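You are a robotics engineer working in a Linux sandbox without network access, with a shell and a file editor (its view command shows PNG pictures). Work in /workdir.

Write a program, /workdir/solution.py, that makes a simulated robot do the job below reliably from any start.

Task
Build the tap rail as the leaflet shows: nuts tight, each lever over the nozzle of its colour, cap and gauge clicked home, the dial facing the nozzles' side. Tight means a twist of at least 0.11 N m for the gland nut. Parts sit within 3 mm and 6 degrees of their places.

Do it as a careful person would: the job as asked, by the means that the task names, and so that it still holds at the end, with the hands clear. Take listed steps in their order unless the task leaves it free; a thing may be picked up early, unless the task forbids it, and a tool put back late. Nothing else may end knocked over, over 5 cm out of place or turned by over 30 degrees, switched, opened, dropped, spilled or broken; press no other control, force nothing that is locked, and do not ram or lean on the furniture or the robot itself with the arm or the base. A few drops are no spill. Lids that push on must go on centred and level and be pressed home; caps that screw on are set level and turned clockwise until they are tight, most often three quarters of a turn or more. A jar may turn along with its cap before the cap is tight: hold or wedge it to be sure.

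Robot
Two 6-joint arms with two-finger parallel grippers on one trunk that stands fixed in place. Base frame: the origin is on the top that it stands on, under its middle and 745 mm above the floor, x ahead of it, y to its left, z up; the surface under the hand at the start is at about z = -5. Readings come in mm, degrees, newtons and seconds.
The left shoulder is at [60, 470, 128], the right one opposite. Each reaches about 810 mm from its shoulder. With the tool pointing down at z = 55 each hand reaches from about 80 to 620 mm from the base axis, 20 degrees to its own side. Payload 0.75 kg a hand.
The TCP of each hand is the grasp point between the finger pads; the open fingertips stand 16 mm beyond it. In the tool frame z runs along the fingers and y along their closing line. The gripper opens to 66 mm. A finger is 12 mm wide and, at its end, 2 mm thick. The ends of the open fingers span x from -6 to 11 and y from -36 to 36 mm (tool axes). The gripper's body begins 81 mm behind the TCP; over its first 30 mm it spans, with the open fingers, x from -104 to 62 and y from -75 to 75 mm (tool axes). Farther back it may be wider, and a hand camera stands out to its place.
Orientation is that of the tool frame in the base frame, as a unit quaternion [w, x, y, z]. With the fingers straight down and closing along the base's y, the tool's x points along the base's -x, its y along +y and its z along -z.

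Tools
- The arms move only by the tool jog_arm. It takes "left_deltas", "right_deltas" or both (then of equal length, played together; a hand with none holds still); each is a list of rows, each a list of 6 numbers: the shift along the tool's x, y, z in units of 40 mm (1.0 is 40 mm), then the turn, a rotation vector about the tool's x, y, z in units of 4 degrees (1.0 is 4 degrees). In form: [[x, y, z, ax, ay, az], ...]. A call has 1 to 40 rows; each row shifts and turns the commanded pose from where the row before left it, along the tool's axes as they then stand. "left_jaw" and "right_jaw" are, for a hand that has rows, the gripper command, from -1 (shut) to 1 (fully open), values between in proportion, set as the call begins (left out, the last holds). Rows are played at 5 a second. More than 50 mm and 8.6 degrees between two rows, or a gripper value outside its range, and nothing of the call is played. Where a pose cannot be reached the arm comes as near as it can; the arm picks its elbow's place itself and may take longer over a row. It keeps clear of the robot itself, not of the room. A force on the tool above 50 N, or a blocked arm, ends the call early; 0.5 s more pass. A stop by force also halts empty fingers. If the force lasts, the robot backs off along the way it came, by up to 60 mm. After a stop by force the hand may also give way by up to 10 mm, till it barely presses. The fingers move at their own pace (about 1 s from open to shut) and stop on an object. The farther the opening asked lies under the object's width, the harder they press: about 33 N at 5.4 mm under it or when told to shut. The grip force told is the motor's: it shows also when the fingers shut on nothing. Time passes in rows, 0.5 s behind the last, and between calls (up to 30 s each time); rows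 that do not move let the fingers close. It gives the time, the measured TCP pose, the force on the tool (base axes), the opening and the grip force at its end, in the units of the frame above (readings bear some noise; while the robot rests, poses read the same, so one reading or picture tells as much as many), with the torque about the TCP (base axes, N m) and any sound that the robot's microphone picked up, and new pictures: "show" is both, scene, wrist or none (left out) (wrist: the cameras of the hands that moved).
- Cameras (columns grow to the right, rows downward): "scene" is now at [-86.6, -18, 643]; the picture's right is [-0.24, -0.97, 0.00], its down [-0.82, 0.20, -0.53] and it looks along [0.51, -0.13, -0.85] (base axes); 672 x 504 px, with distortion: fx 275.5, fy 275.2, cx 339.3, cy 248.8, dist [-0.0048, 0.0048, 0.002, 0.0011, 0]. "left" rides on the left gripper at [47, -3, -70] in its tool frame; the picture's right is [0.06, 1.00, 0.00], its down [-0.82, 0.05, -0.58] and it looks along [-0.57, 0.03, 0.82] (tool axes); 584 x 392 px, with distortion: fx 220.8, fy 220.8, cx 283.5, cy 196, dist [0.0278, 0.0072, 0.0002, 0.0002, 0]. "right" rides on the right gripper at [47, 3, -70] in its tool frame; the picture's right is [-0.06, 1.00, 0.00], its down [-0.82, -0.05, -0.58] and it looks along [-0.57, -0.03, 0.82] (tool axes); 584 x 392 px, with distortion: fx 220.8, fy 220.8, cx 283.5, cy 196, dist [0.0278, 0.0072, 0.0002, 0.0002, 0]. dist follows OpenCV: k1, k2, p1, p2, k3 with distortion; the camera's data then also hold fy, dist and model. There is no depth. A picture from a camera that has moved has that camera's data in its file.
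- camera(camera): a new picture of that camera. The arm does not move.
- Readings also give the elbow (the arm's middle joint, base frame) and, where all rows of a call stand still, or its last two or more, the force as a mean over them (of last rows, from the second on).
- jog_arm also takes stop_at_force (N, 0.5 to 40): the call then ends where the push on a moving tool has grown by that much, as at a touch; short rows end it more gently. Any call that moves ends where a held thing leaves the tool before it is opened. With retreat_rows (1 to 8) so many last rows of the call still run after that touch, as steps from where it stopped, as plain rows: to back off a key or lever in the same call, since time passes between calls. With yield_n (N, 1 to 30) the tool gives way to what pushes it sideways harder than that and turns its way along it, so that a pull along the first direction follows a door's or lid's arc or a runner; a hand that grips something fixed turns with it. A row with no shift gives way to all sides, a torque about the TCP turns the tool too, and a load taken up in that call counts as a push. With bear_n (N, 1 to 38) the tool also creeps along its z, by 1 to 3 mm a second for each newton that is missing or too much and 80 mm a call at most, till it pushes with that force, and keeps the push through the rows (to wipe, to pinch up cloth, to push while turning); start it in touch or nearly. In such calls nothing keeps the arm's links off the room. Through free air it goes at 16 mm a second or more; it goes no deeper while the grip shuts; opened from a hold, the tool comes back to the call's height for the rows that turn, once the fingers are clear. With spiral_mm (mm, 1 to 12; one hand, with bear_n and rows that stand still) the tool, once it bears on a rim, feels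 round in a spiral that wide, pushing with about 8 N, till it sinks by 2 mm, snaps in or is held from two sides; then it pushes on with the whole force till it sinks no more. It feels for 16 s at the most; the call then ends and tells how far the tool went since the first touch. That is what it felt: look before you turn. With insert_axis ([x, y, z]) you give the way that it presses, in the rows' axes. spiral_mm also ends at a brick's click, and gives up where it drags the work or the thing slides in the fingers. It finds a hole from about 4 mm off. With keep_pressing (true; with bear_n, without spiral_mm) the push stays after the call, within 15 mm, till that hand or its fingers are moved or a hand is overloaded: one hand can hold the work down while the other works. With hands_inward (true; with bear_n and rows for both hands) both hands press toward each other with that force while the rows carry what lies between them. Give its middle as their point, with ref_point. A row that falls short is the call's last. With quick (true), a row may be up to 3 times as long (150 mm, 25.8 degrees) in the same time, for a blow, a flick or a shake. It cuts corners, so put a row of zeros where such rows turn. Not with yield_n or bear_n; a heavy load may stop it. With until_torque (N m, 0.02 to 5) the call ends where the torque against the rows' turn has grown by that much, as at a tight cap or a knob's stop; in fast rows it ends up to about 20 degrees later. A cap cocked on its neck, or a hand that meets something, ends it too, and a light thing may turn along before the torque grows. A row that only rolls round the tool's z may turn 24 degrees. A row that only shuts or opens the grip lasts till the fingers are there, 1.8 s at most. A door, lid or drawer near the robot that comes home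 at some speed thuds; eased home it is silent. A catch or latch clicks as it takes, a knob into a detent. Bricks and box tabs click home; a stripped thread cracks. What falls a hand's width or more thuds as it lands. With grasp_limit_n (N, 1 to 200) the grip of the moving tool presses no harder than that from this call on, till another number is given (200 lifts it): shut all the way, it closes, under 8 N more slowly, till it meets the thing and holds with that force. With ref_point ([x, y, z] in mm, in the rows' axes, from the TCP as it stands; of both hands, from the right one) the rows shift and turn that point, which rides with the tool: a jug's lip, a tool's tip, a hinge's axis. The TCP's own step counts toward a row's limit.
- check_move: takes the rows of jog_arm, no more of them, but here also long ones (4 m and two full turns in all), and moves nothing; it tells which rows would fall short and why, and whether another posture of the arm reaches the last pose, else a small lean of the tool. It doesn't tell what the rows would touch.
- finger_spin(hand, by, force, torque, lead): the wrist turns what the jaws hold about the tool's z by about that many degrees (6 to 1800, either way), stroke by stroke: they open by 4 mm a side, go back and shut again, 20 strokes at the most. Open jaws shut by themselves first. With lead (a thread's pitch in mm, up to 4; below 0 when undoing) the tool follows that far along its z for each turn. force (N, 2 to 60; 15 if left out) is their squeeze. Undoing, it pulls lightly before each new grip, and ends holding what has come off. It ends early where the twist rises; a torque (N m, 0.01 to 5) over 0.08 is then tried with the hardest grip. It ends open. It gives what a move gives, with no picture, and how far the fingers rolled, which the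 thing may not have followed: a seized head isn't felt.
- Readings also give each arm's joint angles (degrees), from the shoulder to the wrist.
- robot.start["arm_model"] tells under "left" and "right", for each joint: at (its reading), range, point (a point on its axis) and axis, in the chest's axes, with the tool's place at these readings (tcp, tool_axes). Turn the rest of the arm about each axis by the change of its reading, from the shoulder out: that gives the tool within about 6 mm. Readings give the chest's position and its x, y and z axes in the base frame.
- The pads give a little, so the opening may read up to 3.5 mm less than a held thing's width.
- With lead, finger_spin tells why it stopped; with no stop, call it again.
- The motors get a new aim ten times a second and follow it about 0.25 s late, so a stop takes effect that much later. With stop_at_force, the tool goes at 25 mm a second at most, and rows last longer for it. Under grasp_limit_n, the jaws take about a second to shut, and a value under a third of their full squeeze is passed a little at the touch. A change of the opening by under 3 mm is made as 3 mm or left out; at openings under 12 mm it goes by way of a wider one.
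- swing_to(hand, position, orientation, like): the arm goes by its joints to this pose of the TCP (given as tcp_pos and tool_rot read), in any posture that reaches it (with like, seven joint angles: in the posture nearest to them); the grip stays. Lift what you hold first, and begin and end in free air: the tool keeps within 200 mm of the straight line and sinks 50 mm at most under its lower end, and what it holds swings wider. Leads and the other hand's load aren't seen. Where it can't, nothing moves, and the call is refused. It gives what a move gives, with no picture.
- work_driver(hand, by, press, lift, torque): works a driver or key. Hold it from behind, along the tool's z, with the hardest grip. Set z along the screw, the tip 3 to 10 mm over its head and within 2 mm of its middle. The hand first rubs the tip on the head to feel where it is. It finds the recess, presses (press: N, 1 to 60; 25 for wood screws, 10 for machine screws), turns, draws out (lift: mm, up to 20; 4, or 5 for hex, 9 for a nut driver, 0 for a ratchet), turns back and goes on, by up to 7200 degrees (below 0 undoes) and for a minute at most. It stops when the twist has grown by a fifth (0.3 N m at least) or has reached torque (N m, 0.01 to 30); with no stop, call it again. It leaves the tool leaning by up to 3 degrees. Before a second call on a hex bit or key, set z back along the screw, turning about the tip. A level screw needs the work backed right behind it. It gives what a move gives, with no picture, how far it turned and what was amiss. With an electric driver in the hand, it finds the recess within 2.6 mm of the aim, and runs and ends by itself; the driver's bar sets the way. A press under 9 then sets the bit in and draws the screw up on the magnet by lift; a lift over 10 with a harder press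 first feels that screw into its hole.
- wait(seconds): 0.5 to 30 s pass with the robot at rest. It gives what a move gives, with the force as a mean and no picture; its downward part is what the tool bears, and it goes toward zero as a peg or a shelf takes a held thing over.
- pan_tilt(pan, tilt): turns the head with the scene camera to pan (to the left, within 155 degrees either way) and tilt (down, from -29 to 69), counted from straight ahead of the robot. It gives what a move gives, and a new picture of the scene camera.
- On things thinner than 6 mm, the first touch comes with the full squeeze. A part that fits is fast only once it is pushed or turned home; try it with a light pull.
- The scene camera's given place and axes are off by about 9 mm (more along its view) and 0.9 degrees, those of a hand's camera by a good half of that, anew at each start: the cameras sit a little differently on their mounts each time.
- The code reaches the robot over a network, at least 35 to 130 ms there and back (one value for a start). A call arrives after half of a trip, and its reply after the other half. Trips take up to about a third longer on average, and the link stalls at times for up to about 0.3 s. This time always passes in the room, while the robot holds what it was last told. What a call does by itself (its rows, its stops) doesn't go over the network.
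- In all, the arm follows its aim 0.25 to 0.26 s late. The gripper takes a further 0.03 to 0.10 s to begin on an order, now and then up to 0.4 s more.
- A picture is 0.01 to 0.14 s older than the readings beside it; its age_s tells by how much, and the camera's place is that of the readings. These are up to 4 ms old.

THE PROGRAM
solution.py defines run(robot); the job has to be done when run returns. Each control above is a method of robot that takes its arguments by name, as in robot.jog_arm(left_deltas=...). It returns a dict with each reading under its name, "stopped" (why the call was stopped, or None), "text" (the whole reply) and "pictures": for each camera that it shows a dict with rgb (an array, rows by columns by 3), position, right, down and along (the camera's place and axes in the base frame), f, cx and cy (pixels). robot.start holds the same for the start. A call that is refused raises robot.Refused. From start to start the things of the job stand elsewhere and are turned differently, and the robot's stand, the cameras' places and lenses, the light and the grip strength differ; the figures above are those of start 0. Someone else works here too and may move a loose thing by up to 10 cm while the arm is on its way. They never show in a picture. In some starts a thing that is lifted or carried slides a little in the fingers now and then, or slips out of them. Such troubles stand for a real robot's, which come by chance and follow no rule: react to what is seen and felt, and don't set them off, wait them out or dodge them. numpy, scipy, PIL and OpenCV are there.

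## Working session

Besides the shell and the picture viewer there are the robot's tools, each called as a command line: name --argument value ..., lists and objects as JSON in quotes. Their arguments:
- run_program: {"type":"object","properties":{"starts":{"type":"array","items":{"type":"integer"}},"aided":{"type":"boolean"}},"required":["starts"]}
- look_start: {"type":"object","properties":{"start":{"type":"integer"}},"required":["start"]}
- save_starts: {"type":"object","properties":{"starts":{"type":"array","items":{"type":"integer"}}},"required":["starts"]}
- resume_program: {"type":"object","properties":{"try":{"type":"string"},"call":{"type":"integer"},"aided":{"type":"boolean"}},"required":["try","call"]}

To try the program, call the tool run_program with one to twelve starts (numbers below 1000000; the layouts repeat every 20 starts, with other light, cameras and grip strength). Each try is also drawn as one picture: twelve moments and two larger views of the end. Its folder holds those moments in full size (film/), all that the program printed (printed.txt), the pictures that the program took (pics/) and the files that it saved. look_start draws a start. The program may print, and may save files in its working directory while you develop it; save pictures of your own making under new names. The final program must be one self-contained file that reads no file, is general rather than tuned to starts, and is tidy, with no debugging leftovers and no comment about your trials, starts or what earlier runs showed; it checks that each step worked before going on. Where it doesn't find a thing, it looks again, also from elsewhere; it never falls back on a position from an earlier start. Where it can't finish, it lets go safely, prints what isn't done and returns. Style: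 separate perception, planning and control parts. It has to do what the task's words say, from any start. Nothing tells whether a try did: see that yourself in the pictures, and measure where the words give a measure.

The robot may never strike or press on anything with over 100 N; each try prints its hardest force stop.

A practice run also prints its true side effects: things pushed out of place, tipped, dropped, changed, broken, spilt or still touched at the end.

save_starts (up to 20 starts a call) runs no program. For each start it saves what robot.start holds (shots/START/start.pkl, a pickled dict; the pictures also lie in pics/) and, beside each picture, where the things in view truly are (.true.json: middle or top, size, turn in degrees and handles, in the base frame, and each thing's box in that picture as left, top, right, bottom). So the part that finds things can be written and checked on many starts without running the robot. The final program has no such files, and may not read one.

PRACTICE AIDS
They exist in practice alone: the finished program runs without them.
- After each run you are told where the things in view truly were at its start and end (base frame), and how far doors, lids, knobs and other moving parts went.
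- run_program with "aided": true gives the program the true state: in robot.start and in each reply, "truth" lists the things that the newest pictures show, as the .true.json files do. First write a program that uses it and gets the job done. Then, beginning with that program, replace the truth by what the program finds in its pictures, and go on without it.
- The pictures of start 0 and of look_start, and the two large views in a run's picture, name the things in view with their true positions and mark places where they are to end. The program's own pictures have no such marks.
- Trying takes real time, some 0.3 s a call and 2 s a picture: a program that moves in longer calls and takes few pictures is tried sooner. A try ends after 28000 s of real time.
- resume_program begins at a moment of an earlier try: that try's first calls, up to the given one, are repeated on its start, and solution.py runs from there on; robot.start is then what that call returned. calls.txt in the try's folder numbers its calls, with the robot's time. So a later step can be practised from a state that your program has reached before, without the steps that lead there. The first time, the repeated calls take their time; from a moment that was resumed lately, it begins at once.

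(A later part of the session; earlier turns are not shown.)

```bash
cd /workdir && cat src/40_view.py src/45_survey.py
```

```text
# ----------------------------------------------------------------------------
# Perception: pictures, and the fitting of a shape's edges to them.
# ----------------------------------------------------------------------------

def stated_camera_pose(picture):
    u, _, vt = np.linalg.svd(np.c_[picture["right"], picture["down"], picture["along"]])
    return pose(picture["position"], u @ vt)


class View:
    """A picture with its lens, the camera's pose and a mask of what the fingers cover."""

    def __init__(self, picture, camera_pose=None):
        self.pose = stated_camera_pose(picture) if camera_pose is None else camera_pose
        self.focal = np.array([picture["f"], picture.get("fy", picture["f"])], float)
        self.centre = np.array([picture["cx"], picture["cy"]], float)
        self.distortion = np.array(picture.get("dist", np.zeros(5)), float)
        self.rgb = np.asarray(picture["rgb"])
        self.size = np.array(self.rgb.shape[1::-1])
        self.covered = np.zeros(self.rgb.shape[:2], bool)
        self.image = cv2.GaussianBlur(self.rgb.astype(np.float32), (0, 0), 0.6)
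        steps = np.linalg.norm(np.diff(self.image[:self.size[1] // 3:3], axis=1), axis=2)
        self.noise = max(float(np.median(steps)), 1.0)

    def seen_from(self, camera_pose):
        other = copy.copy(self)
        other.pose = camera_pose
        return other

    @property
    def eye(self):
        return self.pose[:3, 3]

    def local(self, points):
        return (points - self.eye) @ self.pose[:3, :3]

    def project(self, points):
        p = self.local(np.asarray(points, float))
        depth = np.maximum(p[..., 2], 1e-3)
        x, y = np.clip(p[..., 0] / depth, -2.5, 2.5), np.clip(p[..., 1] / depth, -2.5, 2.5)
        k1, k2, p1, p2, k3 = self.distortion
        r = x * x + y * y
        gain = 1 + r * (k1 + r * (k2 + r * k3))
        gain = np.maximum(gain, 0.6)
        bent = [x * gain + 2 * p1 * x * y + p2 * (r + 2 * x * x),
                y * gain + 2 * p2 * x * y + p1 * (r + 2 * y * y)]
        return np.stack(bent, -1) * self.focal + self.centre

    def on_plane(self, pixels, z):
        """Where the rays through these pixels meet the level plane at height z."""
        lens = np.array([[self.focal[0], 0, self.centre[0]], [0, self.focal[1], self.centre[1]], Z])
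        flat = cv2.undistortPoints(np.array(pixels, float).reshape(-1, 1, 2), lens, self.distortion)
        rays = np.c_[flat.reshape(-1, 2), np.ones(len(flat))] @ self.pose[:3, :3].T
        return self.eye + rays * ((z - self.eye[2]) / np.minimum(rays[:, 2], -1e-3))[:, None]

    def shows(self, pixels):
        inside = np.all((pixels >= 2) & (pixels <= self.size - 3), axis=-1)
        index = np.clip(np.rint(pixels), 0, self.size - 1).astype(int)
        return inside & ~self.covered[index[..., 1], index[..., 0]]

    def sample(self, pixels, image=None):
        image = self.image if image is None else image
        return cv2.remap(image, pixels.astype(np.float32), None, cv2.INTER_LINEAR,
                         borderMode=cv2.BORDER_REPLICATE)

    def nearest_edges(self, pixels, normals, polarity, reach):
        """Offset along each normal to the likeliest edge within reach, and trust in it (0..1)."""
        offsets = np.arange(-math.ceil(reach * 2) - 2, math.ceil(reach * 2) + 3) * 0.5
        tangents = normals[:, ::-1] * [-1, 1]
        line = pixels[:, None] + offsets[:, None] * normals[:, None]
        left, middle, right = (self.sample(line + k * tangents[:, None]) for k in (-1, 0, 1))
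        profile = (left + middle + right) / 3
        change = profile[:, 2:] - profile[:, :-2]
        across = np.linalg.norm(change, axis=2)
        along = np.linalg.norm(right - left, axis=2)[:, 2:-2] / 2
        before, peak, after = across[:, :-2], across[:, 1:-1], across[:, 2:]
        offsets = offsets[2:-2]
        valid = (peak >= before) & (peak > after) & (change.sum(2)[:, 1:-1] * polarity[:, None] >= 0)
        trust = valid * np.clip((peak / self.noise - 1.5) / 3.5, 0, 1)
        trust *= np.clip(2 - 3 * along / (peak + 1e-6), 0, 1)
        merit = trust * peak ** 0.4 * np.exp(-(offsets / reach) ** 2)
        best = np.arange(len(pixels)), merit.argmax(1)
        curve = np.minimum(before[best] - 2 * peak[best] + after[best], -1e-6)
        return offsets[best[1]] + 0.25 * (before[best] - after[best]) / curve * valid[best], trust[best]


Edges = collections.namedtuple("Edges", "pixels jacobian offset trust length")
Fit = collections.namedtuple("Fit", "pose support length information")

WIDE = (12, 9, 7, 5, 3.5, 2.5, 2, 1.5)
NEAR = (6, 4, 3, 2, 1.5)
FINE = (3, 2, 1.5)


def visible_outline(shape, place, view, clutter=None):
    """The shape's edge points that the view should show: place, pixel, normal, length, polarity."""
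    eye = apply(inverse(place), view.eye)
    points, steps, polarity = shape.outline(eye)
    world = apply(place, points)
    pixels = view.project(world)
    keep = np.flatnonzero(view.shows(pixels))
    keep = keep[~shape.hides(points[keep], eye)] if len(keep) else keep
    if clutter is not None and len(keep):
        keep = keep[~clutter.hides(world[keep], view.eye, skin=1.5)]
    step = (view.project(apply(place, points[keep] + 0.1 * steps[keep])) - pixels[keep]) * 10
    normals = unit(step)[:, ::-1] * [-1, 1]
    return world[keep], pixels[keep], normals, np.linalg.norm(step, axis=1), polarity[keep]


def match_edges(shape, place, view, reach, clutter=None):
    world, pixels, normals, length, polarity = visible_outline(shape, place, view, clutter)
    if not len(world):
        return Edges(pixels, np.zeros((0, 6)), length, length, length)
    offset, trust = view.nearest_edges(pixels, normals, polarity, reach)
    p = view.local(world)
    flat = normals * view.focal / p[:, 2:]
    by_shift = np.c_[flat, -(flat * p[:, :2]).sum(1) / p[:, 2]] @ view.pose[:3, :3].T
    by_turn = np.radians(np.cross(world - place[:3, 3], by_shift))
    return Edges(pixels, np.c_[by_shift, by_turn], offset, trust, np.minimum(length, 5.0))


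def spread(sigmas, frame=np.eye(4)):
    """Information matrix of a pose known to these sigmas (3 shifts, 3 turns) along a frame's axes."""
    axes = np.kron(np.eye(2), frame[:3, :3])
    return axes @ np.diag(1 / np.square(np.array(sigmas, float))) @ axes.T


def fit(shape, views, start, prior, reaches=NEAR, clutter=None, anchor=None):
    """Moves the shape from start till its edges lie on those in the views.

    prior is the information with which the shape is held at anchor (start if left out).
    The support is the share of the visible outline that then has an edge under it.
    """
    place, anchor = start, start if anchor is None else anchor
    for reach in reaches:
        parts = [match_edges(shape, place, view, reach, clutter) for view in views]
        edges = Edges(*(np.concatenate(column) for column in zip(*parts)))
        pull, step = prior @ difference(place, anchor), np.zeros(6)
        scale = 0.3 * reach
        for _ in range(4):
            miss = edges.offset - edges.jacobian @ step
            weight = edges.trust * edges.length / 8 / (scale ** 2 + miss ** 2)
            information = edges.jacobian.T @ (weight[:, None] * edges.jacobian)
            step = np.linalg.solve(information + prior, edges.jacobian.T @ (weight * edges.offset) - pull)
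        place = nudge(place, step)
    agree = edges.trust * np.clip(2 - 1.6 * np.abs(edges.offset - edges.jacobian @ step), 0, 1)
    length = edges.length.sum()
    return Fit(place, float(agree @ edges.length / max(length, 1.0)), float(length), information)


def mask_fingers(view, tool, opening):
    """Marks what the fingers may cover in a hand's view."""
    mask = np.zeros(view.covered.shape, np.uint8)
    for side in (1, -1):
        outer, front, back, inner = view.project(apply(tool, finger_corners(opening, side)))
        below = back + (inner - back) * 4
        beside = outer + (side * 2000, -60)
        polygon = [outer, front, back, below, (beside[0], below[1]), beside]
        cv2.fillPoly(mask, [np.rint(polygon).astype(np.int32)], 1)
    view.covered = cv2.dilate(mask, np.ones((7, 7), np.uint8)) > 0


class EdgeMap:
    """For each of eight directions, how surely an edge runs that way near each pixel."""

    def __init__(self, view, tolerance):
        dx, dy = (cv2.Sobel(view.image, cv2.CV_32F, *d) / 8 for d in ((1, 0), (0, 1)))
        doubled = (dx * dx - dy * dy).sum(2) + 2j * (dx * dy).sum(2)
        size = np.sqrt(np.abs(doubled)).astype(np.float32)
        crest = size > 0.6 * cv2.dilate(size, np.ones((3, 3), np.uint8))
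        strength = np.clip((size / view.noise - 1.2) / 3, 0, 1) * crest * ~view.covered
        disc = cv2.getStructuringElement(cv2.MORPH_ELLIPSE, (2 * tolerance + 1,) * 2)
        layers = []
        for k in range(8):
            agree = np.cos(np.angle(doubled) - k * np.pi / 4).clip(0) ** 3
            layer = cv2.dilate((strength * agree).astype(np.float32), disc)
            layers.append(cv2.GaussianBlur(layer, (0, 0), 0.4 + 0.5 * tolerance))
        layers = np.array(layers)
        self.view, self.layers = view, layers - 0.5 * layers.mean(0)

    def sweep(self, shape, place, shifts, most=150):
        """For the shape at each of these shifts from place: edge found, and outline in view (px)."""
        view = self.view
        eye = apply(inverse(place), view.eye)
        points, steps, _ = shape.outline(eye)
        keep = np.flatnonzero(~shape.hides(points, eye))
        stride = math.ceil(len(keep) / most)
        points, steps = apply(place, points[keep[::stride]]), steps[keep[::stride]] @ place[:3, :3].T
        step = view.project(points + steps / 2) - view.project(points - steps / 2)
        layer = np.rint(np.arctan2(step[:, 0], -step[:, 1]) * 8 / np.pi).astype(int) % 8
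        pixels = view.project(points + shifts[:, None])
        weight = view.shows(pixels) * np.minimum(np.linalg.norm(step, axis=1), 6.0) * stride
        index = np.clip(np.rint(pixels), 0, view.size - 1).astype(int)
        return (self.layers[layer, index[..., 1], index[..., 0]] * weight).sum(1), weight.sum(1)


def grid(half_x, half_y, step):
    """Level shifts that cover a rectangle."""
    xs, ys = (np.arange(-(half // step), half // step + 1) * step for half in (half_x, half_y))
    return np.array([(x, y, 0.0) for x in xs for y in ys])


def likely_places(shape, maps, places, shifts, count, apart=8.0):
    """The best poses among all the places under all the shifts, by the edges that they explain."""
    found = []
    for place in places:
        edge, outline = np.sum([m.sweep(shape, place, shifts) for m in maps], axis=0)
        score = edge / (outline + 0.25 * outline.max() + 1)
        for _ in range(min(count, 3)):
            best = score.argmax()
            found.append((score[best], pose(shifts[best]) @ place))
            score[np.linalg.norm(shifts - shifts[best], axis=1) < apart] = -1
    chosen = []
    for _, place in sorted(found, key=lambda item: -item[0]):
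        if all(np.abs(difference(place, other)).max() > apart for other in chosen):
            chosen.append(place)
            if len(chosen) == count:
                break
    return chosen


def carry(lever):
    """Maps a shift and turn at one point to those at the point that lies lever away."""
    result = np.eye(6)
    result[:3, 3:] = np.radians(np.cross(np.eye(3), lever)).T
    return result


class Calibration:
    """How an arm's true joints and its camera's true mount differ from the stated ones."""

    DOUBT = np.r_[[2.0] * 6, 0.6, 0.6, 0.3, 7.0, 5.0, 7.0, 0.6, 0.6, 0.6]
    YIELDING = [1, 2, 4]

    def __init__(self, linkage, stated_mount):
        self.linkage, self.stated_mount = linkage, stated_mount
        self.values = np.zeros(len(self.DOUBT))

    @property
    def mount(self):
        return nudge(self.stated_mount, self.values[9:])

    def joint_errors(self, joints):
        """Each joint's error for each unit of the first nine values: its offset and its sag."""
        return np.c_[np.eye(6), np.diag(self.linkage.sag(joints))[:, self.YIELDING]]

    def true(self, read):
        return read + self.joint_errors(read) @ self.values[:9]

    def read(self, true):
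        guess = true - self.values[:6]
        return guess + true - self.true(guess)

    def camera(self, read):
        return self.linkage.tool(self.true(read)) @ self.mount


class Landmark:
    """Something that stands level on the table, with how far its pose is in doubt."""

    def __init__(self, shape, place, doubt):
        self.shape, self.pose, self.guess, self.doubt = shape, place, place, np.array(doubt, float)


Sighting = collections.namedtuple("Sighting", "calibration joints landmark seen weight")


class Survey:
    """Finds the arms' calibrations and the landmarks' poses that best explain all sightings."""

    def __init__(self, calibrations):
        self.calibrations, self.landmarks, self.sightings = list(calibrations), [], []
        self.covariance = np.diag(np.concatenate([c.DOUBT for c in self.calibrations]) ** 2)

    def add(self, calibration, joints, landmark, view, found):
        """Takes in the fit of a landmark, or of the hand's own fingers if landmark is None."""
        floor = [0.3, 0.2, 0.7, 0.3, 0.3, 0.3] if landmark is None else [0.15] * 3 + [0.08] * 3
        covariance = np.linalg.inv(found.information + 1e-6 * np.eye(6)) + np.diag(floor) ** 2
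        axes = np.kron(np.eye(2), view.pose[:3, :3])
        weight = axes.T @ np.linalg.inv(covariance) @ axes
        if landmark is not None and landmark not in self.landmarks:
            self.landmarks.append(landmark)
        self.sightings.append(Sighting(calibration, joints, landmark, inverse(view.pose) @ found.pose, weight))
        for _ in range(4):
            self._improve()

    def _columns(self, item):
        if isinstance(item, Calibration):
            return 15 * self.calibrations.index(item) + np.arange(15)
        first = 15 * len(self.calibrations) + 1 + 3 * self.landmarks.index(item)
        return np.array([first, first + 1, 15 * len(self.calibrations), first + 2])

    def _linearise(self, sighting, size):
        """A sighting's error, its derivatives by all unknowns, and its weight."""
        calibration, slope = sighting.calibration, np.zeros((6, size))
        columns, tool, target = self._columns(calibration), np.eye(4), np.eye(4)
        if sighting.landmark is not None:
            joints = calibration.true(sighting.joints)
            tool, target = calibration.linkage.tool(joints), sighting.landmark.pose
            slope[:, columns[:9]] = (carry(target[:3, 3] - tool[:3, 3]) @ calibration.linkage.jacobian(joints)
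                                     @ calibration.joint_errors(sighting.joints))
            slope[:, self._columns(sighting.landmark)] = -np.eye(6)[:, [0, 1, 2, 5]]
        camera = tool @ calibration.mount
        slope[:, columns[9:]] = carry(target[:3, 3] - camera[:3, 3]) @ np.kron(np.eye(2), tool[:3, :3])
        axes = np.kron(np.eye(2), camera[:3, :3])
        return difference(camera @ sighting.seen, target), slope, axes @ sighting.weight @ axes.T

    def _improve(self):
        size = 15 * len(self.calibrations) + 1 + 3 * len(self.landmarks)
        normal, pull = np.eye(size) * 1e-6, np.zeros(size)
        priors = [(c, c.values, c.DOUBT) for c in self.calibrations]
        priors += [(m, difference(m.pose, m.guess)[[0, 1, 2, 5]], m.doubt) for m in self.landmarks]
        for item, off, doubt in priors:
            columns = self._columns(item)
            normal[columns, columns] += doubt ** -2
            pull[columns] += off / doubt ** 2
        for sighting in self.sightings:
            error, slope, weight = self._linearise(sighting, size)
            weight = weight / math.sqrt(1 + error @ weight @ error / 12)
            normal += slope.T @ weight @ slope
            pull += slope.T @ weight @ error
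        self.covariance = np.linalg.inv(normal)
        step = -self.covariance @ pull
        for calibration in self.calibrations:
            calibration.values = calibration.values + step[self._columns(calibration)]
        for landmark in self.landmarks:
            x, y, z, yaw = step[self._columns(landmark)]
            landmark.pose = nudge(landmark.pose, np.array([x, y, z, 0, 0, yaw]))
            landmark.pose[2, 3] = self.landmarks[0].pose[2, 3]
```

```bash
cd /workdir && cat src/50_bench.py src/55_parts.py src/60_paths.py src/70_arm.py src/80_hand.py
```

```text
def find_large(shape, edges, middle, half_size, headings):
    """Fits of a large thing anywhere in a rectangle of the table, the best first."""
    places = [pose((*middle, 0), rotation(Z * yaw)) for yaw in headings]
    starts = likely_places(shape, [edges], places, grid(*half_size, 8), 6, apart=12)
    if headings[-1] - headings[0] > 170:
        starts += [start @ turn(Z, 180) for start in starts]
    fits = [fit(shape, [edges.view], start, spread([20, 20, 4, 1, 1, 6]), (4, 3, 2.5, 2, 1.5)) for start in starts]
    return sorted(fits, key=lambda found: -found.support)


def find_near(shape, view, guess, reach, headings=(-4, 0, 4), clutter=None):
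    """The best fit of a large thing that stands within about reach mm of guess."""
    edges, starts = EdgeMap(view, 3), []
    for yaw in headings:
        starts += likely_places(shape, [edges], [guess @ turn(Z, yaw)], grid(reach, reach, 3), 1)
    fits = [fit(shape, [view], start, spread([8, 8, 8, 2, 2, 2]), WIDE[2:], clutter) for start in starts]
    return max(fits, key=lambda found: found.support)


def find_fingers(view, opening):
    """Where the fingers stand in a view whose camera is placed in the tool's frame."""
    shape, prior = finger_outline(opening), spread([7, 7, 7, 0.6, 0.6, 0.6])
    fits = [fit(shape, [view], shift(x, 0, 0), prior, (24, 18, 14) + WIDE) for x in (0, -8, 8)]
    return max(fits, key=lambda found: found.support)


class Bench:
    """What is known of the things on the table."""

    def __init__(self, rail, boards, leaflet):
        self.rail, self.boards, self.leaflet = rail, boards, leaflet
        self.parts = []

    @property
    def table(self):
        return self.rail.pose[2, 3]

    @property
    def frame(self):
        """The middle of the work place, between the boards, with y toward the left one."""
        left, right = (self.boards[side].pose[:3, 3] for side in ("left", "right"))
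        return pose((left + right) / 2, rotation(Z * (heading(left - right) - 90)))

    def obstacles(self, without=()):
        result = robot_shape().add(room_shape(), self.frame)
        for thing in [self.rail, self.leaflet, *self.boards.values(), *self.parts]:
            if thing not in without and thing.pose is not None:
                result.add(thing.shape, thing.pose, edges=False)
        return result


def first_look(view):
    """The rail, the boards and the leaflet as the head's camera shows them."""
    edges, half_turn, doubt = EdgeMap(view, 2), range(0, 180, 5), [25, 25, 10, 4]
    boards = {}
    for side, y, holders in ("left", 290, PLUG_HOLDERS), ("right", -290, GAUGE_HOLDERS):
        shape = board_shape(holders)
        boards[side] = Landmark(shape, level(find_large(shape, edges, (300, y), (200, 200), half_turn)[0].pose), doubt)
    rail = find_large(RAIL, edges, (290, 0), (180, 240), half_turn)[0]
    leaflet = find_large(leaflet_shape(), edges, (480, 0), (160, 240), range(-130, -49, 3))[0]
    return Bench(Landmark(RAIL, level(rail.pose), doubt), boards, Landmark(leaflet_shape(), level(leaflet.pose), doubt))


def best_views(views, point, count):
    """The nearest of the views that show the surroundings of a point."""
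    around = point + 14 * np.array([X, -X, Y, -Y])
    showing = [view for view in views if view.shows(view.project(around)).all()]
    return sorted(showing, key=lambda view: distance(view.eye, point))[:count]


def merit(kind, found, solids):
    """How well a fit explains the pictures, less for sinking into the solids or floating over them."""
    gap = solids.clearance(apply(found.pose, kind.shape.points)).min()
    return (found.support - 0.3 - 0.04 * max(abs(gap) - 2.5, 0)) * found.length


def look_alikes(kind, place):
    """Poses in which the part has nearly the same outline: turned over, or tipped a little."""
    turns = [(180, 0, 0), (0, 0, 180)] + [sign * angle * axis for sign in (1, -1) for angle in (20, 45) for axis in (X, Y, Z)]
    if kind.round:
        turns = [v for v in turns if not v[2]] + [(90, 0, 0), (-90, 0, 0), (0, 90, 0), (0, -90, 0)]
    return [place @ pose(kind.middle, rotation(v)) @ pose(-kind.middle) for v in turns]


def find_part(kind, maps, spot, solids, reach=18):
    """The best fit of a part of this kind that lies, any way up, near a spot on the table."""
    views, places = [edges.view for edges in maps], []
    for attitude in kind.rests + kind.leans:
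        step = 360 if kind.round and abs(attitude[2, 2]) > 0.99 else 15 if kind.radius > 22 else 30
        places += [kind.standing(yaw @ attitude, spot) for yaw in yaws(step)]
    shifts = np.vstack([grid(reach, reach, 3) + floor * Z for floor in (0, BOARD_TOP)])

    def fitted(start):
        return fit(kind.shape, views, start, spread([6, 6, 4, 12, 12, 12]), (5, 4, 3, 2.5, 2, 1.5), solids)

    def best(fits):
        return max(fits, key=lambda found: merit(kind, found, solids))

    found = best(map(fitted, likely_places(kind.shape, maps, places, shifts, 8)))
    return best([found, *map(fitted, look_alikes(kind, found.pose))])


# ----------------------------------------------------------------------------
# Planning: free ways for an arm, places to look from, and grasps.
# ----------------------------------------------------------------------------

def straight_path(linkage, joints, tool):
    start = linkage.tool(joints)
    step = difference(tool, start)
    count = math.ceil(max(np.linalg.norm(step[:3]) / 8, np.linalg.norm(step[3:]) / 4, 1))
    return [linkage.joints(nudge(start, step * (k + 1) / count)) for k in range(count)]


def polar(linkage, joints):
    """A posture as waist angle, the wrist's reach and height, and the hand's three angles."""
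    wrist = linkage.frames(joints)[4][:3, 3] - linkage.shoulder
    return np.array([joints[0], math.hypot(*wrist[:2]), wrist[2], joints[3], joints[[1, 2, 4]].sum(), joints[5]])


def from_polar(linkage, values):
    waist, reach, height, forearm, pitch, roll = values
    reach = min(reach, math.sqrt(594 ** 2 - height ** 2))
    wrist = linkage.shoulder + rotation(Z * waist) @ (reach, 0, height)
    _, shoulder, elbow = linkage.joints(pose(wrist - Z * linkage.HAND, DOWN))[:3]
    return np.array([waist, shoulder, elbow, forearm, np.clip(pitch - shoulder - elbow, 14, 120), roll])


class Space:
    """The room that is left for one arm, with its fingers at some opening and what they hold."""

    def __init__(self, linkage, obstacles, opening, load=np.zeros((0, 3))):
        self.linkage, self.obstacles = linkage, obstacles
        self.balls = np.vstack([hand_balls(opening), np.c_[load, np.zeros(len(load))]])

    def gap(self, joints):
        frames = self.linkage.frames(joints)
        hand = apply(frames[-1] @ shift(0, 0, self.linkage.HAND), self.balls[:, :3])
        forearm = apply(frames[3], np.outer([130, 190, 250], Z))
        elbow = apply(frames[1], (0, 0, 300))
        radii = np.r_[self.balls[:, 3], 35, 35, 40, 25]
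        return float((self.obstacles.clearance(np.vstack([hand, forearm, elbow])) - radii).min())

    def route(self, start, end, margin=14.0):
        """The lowest way from one posture to another that keeps clear, or the one that comes nearest to it."""
        a, b = polar(self.linkage, start), polar(self.linkage, end)
        first, last = min(self.gap(start), margin) - 1, min(self.gap(end), margin) - 1
        best, best_lack = None, np.inf
        for rise, inward in (0, 0), (25, 0), (55, 0), (90, 0), (90, 110), (140, 60), (140, 200), (200, 200):
            over = [np.r_[p[0], max(p[1] - inward, min(p[1], 260)), min(max(a[2], b[2]) + rise, 430), p[3:]]
                    for p in (a, b)]
            path, corners = [], [a] + (over if rise else []) + [b]
            for p, q in zip(corners, corners[1:]):
                count = math.ceil(np.abs((q - p) / [2.5, 18, 12, 7, 5, 12]).max() + 1e-6)
                path += [from_polar(self.linkage, p + (q - p) * (k + 1) / count) for k in range(count)]
            path[-1] = end
            index = np.arange(len(path))
            wanted = np.minimum(np.minimum(first + 4 * (index + 1), last + 4 * index[::-1]), margin)
            lack = max(want - self.gap(joints) for want, joints in zip(wanted, path))
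            if lack <= 0:
                return path
            if lack < best_lack:
                best, best_lack = path, lack
        return best if best_lack < margin / 2 else None


def viewpoint(mount, target, yaw, away, lean=(0, 0), dip=14.0):
    """The tool pose whose camera, away mm from target, sees it dip degrees off the tool's axis."""
    matrix = rotation(np.r_[lean, 0]) @ rotation(Z * yaw) @ DOWN
    sight = matrix @ (-math.sin(math.radians(dip)), 0, math.cos(math.radians(dip)))
    return pose(target - away * sight - matrix @ mount[:3, 3], matrix)


# ----------------------------------------------------------------------------
# Control: the arms, with their soft and sticky joints.
# ----------------------------------------------------------------------------

class Setback(Exception):
    """A step didn't go as planned; looking again and another attempt may mend it."""


class Link:
    """The robot, and the last readings that it gave."""

    def __init__(self, robot):
        self.robot, self.reading = robot, robot.start

    def call(self, control, **arguments):
        try:
            reply = getattr(self.robot, control)(**arguments)
        except self.robot.Refused as refusal:
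            raise Setback(f"{control} was refused: {refusal}") from refusal
        if "left_tcp_pos" in reply:
            self.reading = reply
        return reply


class Arm:
    """Moves one arm to true joint angles by aiming past them as far as weight and friction need."""

    STIFFNESS = np.array([0.75, 4.4, 3.9, 0.18, 0.65, 0.18])
    BRISK, STEADY, SLOW = 40.0, 14.0, 3.0

    def __init__(self, link, side):
        self.link, self.side, self.linkage = link, side, Linkage(side)
        camera = stated_camera_pose(link.robot.start["pictures"][side])
        self.calibration = Calibration(self.linkage, inverse(self.stated_tool) @ camera)
        self.aim, self.goal = self.read, self.joints
        self.way, self.trim, self.push = np.zeros(6), np.zeros(6), np.zeros(6)
        self.load, self.last_view = None, None

    def _reading(self, name):
        return self.link.reading[f"{self.side}_{name}"]

    @property
    def stated_tool(self):
        return pose(self._reading("tcp_pos"), Rotation.from_quat(np.roll(self._reading("tool_rot"), -1)).as_matrix())

    @property
    def read(self):
        return self.linkage.joints(self.stated_tool)

    @property
    def joints(self):
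        return self.calibration.true(self.read)

    @property
    def tool(self):
        return self.linkage.tool(self.joints)

    @property
    def opening(self):
        return float(self._reading("gripper_width"))

    @property
    def force(self):
        return np.array(self._reading("ft_force"), float)

    def view(self, picture=None):
        picture = picture or self.link.call("camera", camera=self.side)["pictures"][self.side]
        self.last_view = View(picture, self.calibration.camera(self.read))
        mask_fingers(self.last_view, self.tool, self.opening)
        return self.last_view

    def take_over(self):
        """Commands the pose that the arm has, so that the command is known."""
        self.aim = self.read
        tool, flip = self.linkage.tool(self.aim), self.linkage.sign
        like = np.insert(self.aim * [flip, 1, 1, flip, 1, flip], 2, 0)
        quaternion = np.roll(Rotation.from_matrix(tool[:3, :3]).as_quat(), 1)
        self.link.call("swing_to", hand=self.side, position=tool[:3, 3].tolist(),
                       orientation=quaternion.tolist(), like=like.tolist())
        self.goal, self.way, self.trim, self.push = self.joints, np.zeros(6), np.zeros(6), np.zeros(6)

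    def _aim_for(self, joints, push):
        sag = self.linkage.sag(joints)
        droop = np.array([0, -1.75 * sag[1], -0.52, 0, 0, 0])
        friction = np.array([0.11, 0.22 + abs(sag[1]), 0.42, 0.13, 0.2, 0.17])
        torque = self.linkage.jacobian(joints).T @ np.r_[np.degrees(push[:3]) / 1000, push[3:]]
        return self.calibration.read(joints) + droop + friction * self.way + self.trim + torque / self.STIFFNESS

    def _rows_to(self, aim):
        step = inverse(self.linkage.tool(self.aim)) @ self.linkage.tool(aim)
        row = np.r_[step[:3, 3] / 40, rotation_vector(step) / 4]
        if np.linalg.norm(row[:3]) > 1.2 or np.linalg.norm(row[3:]) > 2.1:
            return self._rows_to((self.aim + aim) / 2) + self._rows_to(aim)
        self.aim = aim
        return [row.tolist()]

    def _play(self, rows, opening=None, **options):
        if opening is not None:
            options[f"{self.side}_jaw"] = float(np.clip(2 * opening / FULL_OPENING - 1, -1, 1))
        for first in range(0, len(rows), 40):
            reply = self.link.call("jog_arm", **{f"{self.side}_deltas": rows[first:first + 40]}, **options)
            if reply["stopped"] or "out of reach" in reply["text"]:
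                self.aim, self.goal = self.read, self.joints
                self.way, self.trim, self.push = np.zeros(6), np.zeros(6), np.zeros(6)
                raise Setback(f"the {self.side} arm was stopped: {reply['stopped'] or 'out of reach'}")
        return reply

    def follow(self, path, pace=BRISK, push=np.zeros(6), rest=0, **options):
        """Goes through these joint angles at up to pace mm a row, while its push (N, N m) changes to push."""
        path = np.vstack([self.goal, path])
        tools = [self.linkage.tool(joints) for joints in path]
        steps = np.array([difference(b, a) for a, b in zip(tools, tools[1:])])
        lengths = np.maximum(np.linalg.norm(steps[:, :3], axis=1), 5 * np.linalg.norm(steps[:, 3:], axis=1))
        marks = np.r_[0, np.cumsum(lengths + 1e-6)]
        effort = max(marks[-1], np.linalg.norm((push - self.push) * [1, 1, 1, 50, 50, 50]))
        for count in itertools.count(1):
            speeds = np.minimum(np.minimum(np.arange(count), np.arange(count)[::-1]) + 1, 3) * pace / 3
            if speeds.sum() >= effort:
                break
        rows = []
        for share in np.cumsum(speeds) / speeds.sum():
            joints = np.array([np.interp(share * marks[-1], marks, column) for column in path.T])
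            self.way = np.clip(self.way + (joints - self.goal) / 0.15, -1, 1)
            self.goal = joints
            rows += self._rows_to(self._aim_for(joints, self.push + share * (push - self.push)))
        self.push = push
        return self._play(rows + [[0.0] * 6] * rest, **options)

    def slide(self, tool, pace=STEADY, **options):
        """Takes the tool to this pose in a straight line."""
        return self.follow(straight_path(self.linkage, self.goal, tool), pace, **options)

    def learn(self, gain=0.8):
        """Corrects the aim for what the joints, in free air, are now off their goal."""
        error = self.goal - self.joints
        spent = self.way * np.sign(error) > 0.6
        self.trim += gain * error * np.where(spent, 1.0, 0.4)
        self.way = np.clip(self.way + np.where(np.abs(error) > 0.1, error, 0) / 0.4, -1, 1)

    def settle(self, tolerance=0.5, tries=8):
        """Works the tool up to its goal; tells whether it got within tolerance mm sideways."""
        for attempt in range(tries + 1):
            error = difference(self.tool, self.linkage.tool(self.goal))
            if max(np.linalg.norm(error[:2]), abs(error[2]) / 2.5, np.linalg.norm(error[3:]) / 1.5) < tolerance:
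                return True
            if attempt < tries:
                self.learn()
                self.follow([self.goal], self.SLOW)
        return False

    def grip(self, opening, **options):
        rows = 2 + math.ceil(abs(self.opening - opening) / 16)
        return self._play([[0.0] * 6] * rows, opening, **options)


class Crew:
    """Both arms at one bench: one works while the other keeps out of its way."""

    def __init__(self, robot):
        self.link = Link(robot)
        self.arms = {side: Arm(self.link, side) for side in ("left", "right")}
        self.survey = Survey(arm.calibration for arm in self.arms.values())
        self.bench, self.head, self.busy = None, None, None

    def space(self, arm, opening=None, without=()):
        load = np.zeros((0, 3))
        if arm.load is not None:
            load, without = apply(arm.load.grasp, arm.load.shape.points[::3]), (*without, arm.load)
        obstacles = robot_shape() if self.bench is None else self.bench.obstacles(without)
        return Space(arm.linkage, obstacles, arm.opening if opening is None else opening, load)

    def travel(self, arm, tool, opening=None, **options):
        """Takes the tool to this pose by a free way, after the other arm has made room."""
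        if self.busy not in (None, arm):
            self.park(self.busy)
        self.busy = arm
        path = self.space(arm, max(arm.opening, opening or 0)).route(arm.goal, arm.linkage.joints(tool))
        if path is None:
            raise Setback(f"no free way for the {arm.side} arm")
        return arm.follow(path, opening=opening, **options)

    def park(self, arm):
        self.travel(arm, pose((255, -405 * arm.linkage.sign, 280), DOWN))
        self.busy = None

    def choose_view(self, arm, target, wishes, opening=FULL_OPENING):
        """The first of the wished (wrist roll, distance, outward lean, sideways lean) that the arm can take."""
        space, outward = self.space(arm, opening), unit((target - arm.linkage.shoulder) * [1, 1, 0])
        for roll, away, out, side in wishes:
            lean = side * outward + out * np.cross(outward, Z)
            tool = viewpoint(arm.calibration.mount, target, heading(outward) - roll, away, lean[:2])
            joints = arm.linkage.joints(tool)
            if arm.linkage.margin(joints) > 0 and space.gap(joints) > 22:
                return tool
        return None

    def look_from(self, arm, tool, opening=FULL_OPENING):
        reply = self.travel(arm, tool, opening, rest=1, show="wrist")
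        return arm.view(reply["pictures"][arm.side])

    def look_with_head(self):
        return View(self.link.call("pan_tilt", pan=0, tilt=58)["pictures"]["scene"])

    def calibrate_mount(self, arm):
        for opening in (44, FULL_OPENING):
            picture = arm.grip(opening, show="wrist")["pictures"][arm.side]
            view = View(picture, arm.calibration.mount)
            found = find_fingers(view, arm.opening)
            if found.support > 0.7:
                self.survey.add(arm.calibration, None, None, view, found)

    def sight(self, arm, landmark, view, known):
        """Fits a landmark in a view and lets the survey learn from it."""
        headings = (-3, 0, 3) if landmark in self.survey.landmarks else (-4, 0, 4, 176, 180, 184)
        found = find_near(landmark.shape, view, landmark.pose, 12 if known else 42, headings)
        if found.support < 0.55 or found.length < 500:
            return False
        if landmark not in self.survey.landmarks:
            landmark.pose = landmark.guess = level(found.pose, self.bench.table)
        self.survey.add(arm.calibration, arm.read, landmark, view, found)
        return True

    def calibrate(self, arm):
        """Looks at the rail from many postures, which shows how the joints' readings are off."""
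        rail, seen = self.bench.rail, 0
        postures = [(90, 240, 0, 0), (150, 190, 10, 18), (40, 190, 25, 0), (0, 180, 8, -18),
                    (-50, 170, 0, 0), (-100, 200, 25, 12), (-150, 170, 5, -8), (-80, 150, 0, 0)]
        for roll, away, out, side in postures:
            middle = apply(rail.pose, (0, 0, BAR_TOP))
            wishes = [(roll, away + farther, out + more, side) for more in range(0, 41, 5) for farther in (0, 30)]
            tool = self.choose_view(arm, middle, wishes)
            if tool is not None:
                seen += self.sight(arm, rail, self.look_from(arm, tool), seen >= 3)
        return seen

    def scan(self, arm, middle, half_size):
        """Views that between them show each spot of a square of the table twice, as far as the arm can."""
        obstacles, spots = self.bench.obstacles(), middle + grid(half_size, half_size, 30)
        spots = spots[obstacles.clearance(spots + 60 * Z) > 0]
        sights = []
        for target, roll in itertools.product(middle + grid(half_size, half_size, 70), (-90, 0, 90)):
            tool = self.choose_view(arm, target, [(roll, 270, out, 0) for out in (0, 12, -12, 24)])
            if tool is not None:
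                view = arm.last_view.seen_from(tool @ arm.calibration.mount)
                clear = np.all([view.shows(view.project(spots + 25 * way)) for way in (X, -X, Y, -Y)], axis=0)
                sharp = np.clip((420 - np.linalg.norm(spots - view.eye, axis=1)) / 100, 0, 1)
                sights.append((tool, sharp * clear * ~obstacles.hides(spots, view.eye)))
        need, chosen = np.full(len(spots), 1.6), []
        while sights:
            tool, shown = sights.pop(np.argmax([np.minimum(need, shown).sum() for _, shown in sights]))
            if np.minimum(need, shown).mean() < 0.04:
                break
            need = (need - shown).clip(0)
            chosen.append(tool)
        return [self.look_from(arm, tool) for tool in sorted(chosen, key=lambda tool: arm.linkage.joints(tool)[5])]
```

```bash
cd /workdir && cat dev/build.sh dev/c2.py dev/ds.py dev/logbot.py dev/e7.py dev/d1.py dev/d1v.py; ls runs | tail -30; du -sh runs
```

```text
#!/bin/sh
# build.sh [extra dev files]
cd /workdir; cat src/*.py > solution.py
for f in "$@"; do cat dev/$f >> solution.py; done
python -c "import ast;ast.parse(open('/workdir/solution.py').read())" && wc -l solution.py
import sys,pickle,json,time,glob,os
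sys.path.insert(0,'/workdir/dev')
for _f in sorted(glob.glob('/workdir/src/*.py')): exec(compile(open(_f).read(),_f,'exec'))
from viewlog import sheet
np.set_printoptions(suppress=True,linewidth=200,precision=2)
def toolpose(r,h):
    q=r[h+'_tool_rot']; return pose(r[h+'_tcp_pos'],Rotation.from_quat([*q[1:],q[0]]).as_matrix())
def overlay(shape,view,T,scale=3,pad=15,size=None,clutter=None,gamma=.7):
    e=match_edges(shape,T,view,2,clutter); uv=e.pixels
    if len(uv)==0: uv=view.project(T[:3,3])[None].clip(0,view.size-1)
    lo=np.maximum(uv.min(0)-pad,0).astype(int);hi=(uv.max(0)+pad).astype(int)
    if size:
        c=(lo+hi)//2; r=max(hi-lo)//2+1; lo=np.maximum(c-r,0);hi=lo+2*r; scale=size/(2*r)
    im=(255*(view.rgb[lo[1]:hi[1],lo[0]:hi[0]]/255.)**gamma).astype(np.uint8)
    im=cv2.resize(im,None,fx=scale,fy=scale,interpolation=cv2.INTER_CUBIC)
    for p,o,t in zip((uv-lo+.5)*scale-.5,e.offset,e.trust):
        cv2.circle(im,(int(p[0]*16),int(p[1]*16)),18,(0,255,0) if abs(o)<.7 and t>.4 else (255,0,255),-1,cv2.LINE_AA,4)
    return im
def dark_mask(view):
    g=cv2.GaussianBlur(view.rgb.max(2).astype(np.float32),(0,0),1.5)
    m=(g<40).astype(np.uint8); m[:135]=0; m[:, 235:335]=0
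    m=cv2.morphologyEx(m,cv2.MORPH_OPEN,np.ones((9,9),np.uint8))
    n,l=cv2.connectedComponents(m); keep=set(l[-1][l[-1]>0])|set(l[200:,0][l[200:,0]>0])|set(l[200:,-1][l[200:,-1]>0])
    return cv2.dilate(np.isin(l,list(keep)).astype(np.uint8),np.ones((7,7),np.uint8))>0
def geofit(make,g,free,obs,reaches=(4,3,3,2,2,2,1.5,1.5),sig=2.,quiet=False):
    """obs: list of dict(view,T,anchor,prior)"""
    g=dict(g); g0=dict(g)
    for reach in reaches:
        sh=make(g); H=np.zeros((len(free),)*2); b=np.zeros(len(free)); sh2=[make({**g,k:g[k]+.01}) for k in free]
        for o in obs:
            v=o['view']; f=fit(sh,[v],o['T'],o['prior'],(reach,reach),anchor=o['anchor']); T=o['T']=f.pose; o['s']=f.support
            e=match_edges(sh,T,v,reach); eye=apply(inverse(T),v.eye); P0=sh.outline(eye)[0]; w0=visible_outline(sh,T,v)[0]
            if len(w0)==0: continue
            idx=np.argmin(((apply(T,P0)[None]-w0[:,None])**2).sum(2),1)
            G=np.stack([(((s2.outline(eye)[0]-P0)[idx]@T[:3,:3].T)/.01*e.jacobian[:,:3]).sum(1) for s2 in sh2],1); J=e.jacobian
            w=e.trust*e.length/8/((.3*reach)**2+e.offset**2)
            A=J.T@(w[:,None]*J)+o['prior'];B=J.T@(w[:,None]*G)
            H+=G.T@(w[:,None]*G)-B.T@np.linalg.solve(A,B); b+=G.T@(w*e.offset)-B.T@np.linalg.solve(A,J.T@(w*e.offset)-o['prior']@difference(T,o['anchor']))
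        H+=np.eye(len(free))/sig**2; b-=np.array([g[k]-g0[k] for k in free])/sig**2
        for k,x in zip(free,np.linalg.solve(H,b)): g[k]+=1.3*x
    sd=np.sqrt(np.diag(np.linalg.inv(H)))
    if not quiet: print(' '.join(f'{k}={g[k]:.2f}({s:.1f})' for k,s in zip(free,sd)),'support',np.round([o['s'] for o in obs],2))
    return g
def plot(series,title='',size=(300,260),xr=None,yr=None):
    """series: (x,y,colour(s),style) style 'o','x','-'"""
    W,H=size; im=np.full((H,W,3),255,np.uint8); xs=np.concatenate([np.ravel(s[0]) for s in series]); ys=np.concatenate([np.ravel(s[1]) for s in series])
    x0,x1=xr or (xs.min(),xs.max()+1e-6); y0,y1=yr or (ys.min(),ys.max()+1e-6); P=lambda x,y:(int(35+(x-x0)/(x1-x0)*(W-45)),int(H-20-(y-y0)/(y1-y0)*(H-45)))
    for lo,hi,ax in((x0,x1,0),(y0,y1,1)):
        st=10**np.floor(np.log10((hi-lo)/2.5)); st*=[k for k in(1,2,5,10) if (hi-lo)/st/k<8][0]
        for t in np.arange(np.ceil(lo/st)*st,hi,st):
            a,b=(P(t,y0),P(t,y1)) if ax==0 else (P(x0,t),P(x1,t)); cv2.line(im,a,b,(215,)*3); cv2.putText(im,f'{round(t,3):g}',(a[0]-8,H-5) if ax==0 else (0,a[1]+4),0,.36,(0,0,0))
    for x,y,c,st in series:
        p=[P(a,b) for a,b in zip(x,y)]; cs=c if np.ndim(c)==2 else [c]*len(p)
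        if st=='-': cv2.polylines(im,[np.array(p)],False,c,1,cv2.LINE_AA)
        else:
            for q,k in zip(p,cs): k=tuple(int(u) for u in k); cv2.circle(im,q,3,k,-1) if st=='o' else cv2.drawMarker(im,q,k,cv2.MARKER_TILTED_CROSS,7,1)
    cv2.putText(im,title,(40,14),0,.45,(0,0,0)); return ('',im)
from c2 import *
def loadlog(d):
    L=pickle.load(open(d+'/log.pkl','rb'))
    for n,k,r in L:
        for p in r.get('pictures',{}).values():
            if np.ndim(p['rgb'])<3: p['rgb']=cv2.imdecode(p['rgb'],1)
    return L
class DS:
    def __init__(s,d):
        if not d.startswith('/'): d=sorted(glob.glob(f'/workdir/runs/{d}'))[-1]
        s.L=loadlog(d); s.N=pickle.load(open(d+'/notes.pkl','rb')); s.S=pickle.load(open(d+'/state.pkl','rb'))
        s.cal={}
        for h,(v,m) in s.S['cal'].items():
            c=Calibration(Linkage(h),m); c.values=v; s.cal[h]=c
        s.truth=s.S['truth']; M=lambda sh,p:Landmark(sh,p,[1]*4)
        s.bench=Bench(M(RAIL,s.S['rail']),{h:M(board_shape(k),s.S['boards'][h]) for h,k in(('left',PLUG_HOLDERS),('right',GAUGE_HOLDERS))},M(leaflet_shape(),s.S['leaflet']))
    def view(s,i,h=None):
        r=s.L[i][2]; h=h or list(r['pictures'])[0]
        if h=='scene': return View(r['pictures'][h])
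        c=s.cal[h]; q=c.linkage.joints(toolpose(r,h)); v=View(r['pictures'][h],c.camera(q)); v.tool=c.linkage.tool(c.true(q)); v.opening=r[h+'_gripper_width']; mask_fingers(v,v.tool,v.opening); return v
    def views(s,kind,side=None): return [(n,s.view(n[0])) for n in s.N if n[1]==kind and (side is None or n[2]==side)]
    def board_truth(s,side):
        return [t for t in s.truth if 'board' in t['name'] and (t['centre'][1]>0)==(side=='left')][0]
def truthpose(t): return pose(t['centre'][:2]+[t['foot_top_z'][0]],rotation(Z*t['yaw']))


import pickle, time, os, io
class LogBot:
    """dev only: records every call"""
    def __init__(s,robot):
        s._r=robot; s.start=robot.start; s.Refused=robot.Refused; s.log=[('start',{},robot.start)]; s.notes=[]; s.base=0
    def __getattr__(s,name):
        f=getattr(s._r,name)
        def g(**k):
            r=f(**k); s.log.append((name,k,r)); return r
        return g
    @property
    def n(s): return s.base+len(s.log)-1
    def note(s,*a): s.notes.append((len(s.log)-1,)+a)
    def save(s):
        pickle.dump([(n,k,{**r,'pictures':{c:{**p,'rgb':cv2.imencode('.png',np.asarray(p['rgb']))[1]} for c,p in r.get('pictures',{}).items()}}) for n,k,r in s.log],open('log.pkl','wb')); dump(s.notes,'notes.pkl',s)
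    def checkpoint(s,c,label=''):
        dump((s.n,c),f'ck{s.n}.pkl',s); print('CK',s.n,label)
    def restore(s,path):
        s.base,c=load(path,s); return c
def dump(o,path,bot=None):
    named={id(v):k for k,v in globals().items() if (isinstance(v,type) and v.__module__==Shape.__module__) or type(v).__name__ in('Shape','Kind') or type(v).__mro__[-2:][0].__name__=='Kind'}
    class P(pickle.Pickler):
        def persistent_id(s,x):
            if x is bot and bot is not None: return '@robot'
            return named.get(id(x))
    with open(path,'wb') as f: P(f,4).dump(o)
def load(path,bot=None):
    class U(pickle.Unpickler):
        def persistent_load(s,k): return bot if k=='@robot' else globals()[k]
    return U(open(path,'rb')).load()
np.set_printoptions(suppress=True,linewidth=200,precision=2)
def run(robot):
    b=LogBot(robot); c=Crew(b); tr=robot.start['truth']; rng=np.random.default_rng(int(robot.start['left_tcp_pos'][0]*10))
    try:
        for arm in c.arms.values(): arm.take_over(); c.park(arm)
        c.head=c.look_with_head(); b.note('head'); tr=b.log[-1][2]['truth']; c.bench=first_look(c.head)
        for side in('right','left'):
            arm=c.arms[side]; c.calibrate_mount(arm); k=c.calibrate(arm)
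            board=c.bench.boards[side]; mid=apply(board.pose,(0,0,10)); out=unit((mid-arm.linkage.shoulder)*[1,1,0]); tan=np.cross(Z,out); n=0
            for roll,d in((0,0*out),):
                tool=c.choose_view(arm,mid+d,[(roll,270,o,0) for o in(0,8,-8,16,-16,24,-24)])
                if tool is None: print('no view'); continue
                v=c.look_from(arm,tool); b.note('board',side); n+=c.sight(arm,board,v,n>=1)
            n0=len(b.log); t0=time.process_time(); vs=c.scan(arm,mid+10*Z,200)
            for i in range(n0,len(b.log)):
                if b.log[i][2].get('pictures'):
                    b.notes.append((i,'over',side)); keep=c.link.reading; c.link.reading=b.log[i][2]; n+=c.sight(arm,board,arm.view(b.log[i][2]['pictures'][side]),n>=1); c.link.reading=keep
            print(side,k,n,len(vs),round(time.process_time()-t0,1))
            for t in tr:
                if 'rail' in t['name'] or ('lever' in t['name'] or 'gauge' in t['name'])!=(side=='right'): continue
                r0=np.clip(arm.goal[5],-100,100)
                for roll,o,s in((r0,0,0),(r0+(60 if r0<0 else -60),25,0))[:1+(t['tilt']!=0)]:
                    tool=c.choose_view(arm,np.array(t['centre'],float),[(roll+dr,aw,o*k+oo,s) for aw in(155,185,210) for oo in(0,15,-15) for k in(1,-1) for dr in(0,40,-40,80,-80)])
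                    if tool is None: print('no view',t['name']); continue
                    c.look_from(arm,tool); b.note('close',side,t)
        c.park(c.busy)
    finally:
        if c.bench: pickle.dump(dict(cal={h:(a.calibration.values,a.calibration.stated_mount) for h,a in c.arms.items()},rail=c.bench.rail.pose,boards={h:m.pose for h,m in c.bench.boards.items()},leaflet=c.bench.leaflet.pose,truth=tr),open('state.pkl','wb'))
        b.save()
from ds import *
from multiprocessing import Pool
KIND={'taper plug':PLUG,'gland nut':NUT,'blanking cap':CAP,'pressure gauge':GAUGE,**{k.name.replace(' ',' tap '):k for k in LEVERS}}
RUNS=[r for r in sorted(glob.glob('/workdir/runs/02[01]_*')) if not r.endswith('020_start2')]
def offset(d,side):
    t=d.board_truth(side); return d.bench.boards[side].pose@inverse(truthpose(t))
def tilt(P): return angle_between(P[:3,2],Z)
def job(r):
    d=DS(r); out=[]; S=d.bench.obstacles()
    for side in('left','right'):
        over=[v for n,v in d.views('over',side)+d.views('board',side)]; maps={id(v):EdgeMap(v,1) for v in over}; O=offset(d,side); cl=d.views('close',side)
        for t in d.truth:
            if t['name'] not in KIND or (t['centre'][1]>0)!=(side=='left'): continue
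            k=KIND[t['name']]; c=apply(O,t['centre']); spot=np.r_[c[:2]+np.random.uniform(-10,10,2),d.bench.table]; vs=best_views(over,c,3); sol=S.near(c,70); t0=time.time()
            f=find_part(k,[maps[id(v)] for v in vs],spot,sol); dt=time.time()-t0
            cv=[v for n,v in cl if n[3]==t]; g=find_part(k,[EdgeMap(v,2) for v in cv[:1]],np.r_[apply(f.pose,k.middle)[:2],d.bench.table],sol,9) if cv else f
            out.append((r,side,t,f,g,len(vs),dt,c))
    return out
if __name__=='__main__':
    cv2.setNumThreads(1); R=sum(Pool(2).map(job,RUNS),[]); pickle.dump(R,open('d1.pkl','wb'))
    for i,(r,side,t,f,g,n,dt,c) in enumerate(R):
        k=KIND[t['name']]; e=[(distance(apply(x.pose,k.middle),c),(tilt(x.pose) if 'lever' not in k.name else min(tilt(x.pose),180-tilt(x.pose)))-t['tilt']) for x in(f,g)]
        if any(a>6 or abs(b)>8 for a,b in e) or min(f.support,g.support)<.55: print(i,r[-8:],k.name,t['tilt'],n,np.round(e).ravel(),round(f.support,2),round(g.support,2))
    print(len(R),np.mean([x[6] for x in R]))
from d1 import *
R=pickle.load(open('d1.pkl','rb')); ims=[]; D={}
for i in eval(sys.argv[1]):
    r,side,t,f,g,n,dt,c=R[i]; d=D.get(r) or D.setdefault(r,DS(r)); k=KIND[t['name']]
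    vs=best_views([v for n,v in d.views('over',side)+d.views('board',side)],c,3); cv=[v for n,v in d.views('close',side) if n[3]==t]
    ims+=[(i,overlay(k.shape,v,f.pose,size=225,pad=12)) for v in (vs*3)[:3]]+[('c',overlay(k.shape,cv[0],g.pose,size=225))]
sheet(ims,'/workdir/v/a.png',8)
008_start0
008_start3
009_start1
010_start1
011_start1
012_start1
013_start21
014_start21
015_start21
016_start21
017_start2
017_start21
018_start2
019_start2
020_start1
020_start2
020_start4
020_start6
021_start10
021_start11
021_start13
021_start14
021_start18
021_start22
021_start23
021_start27
021_start29
021_start36
021_start5
021_start8
1006M	runs
```

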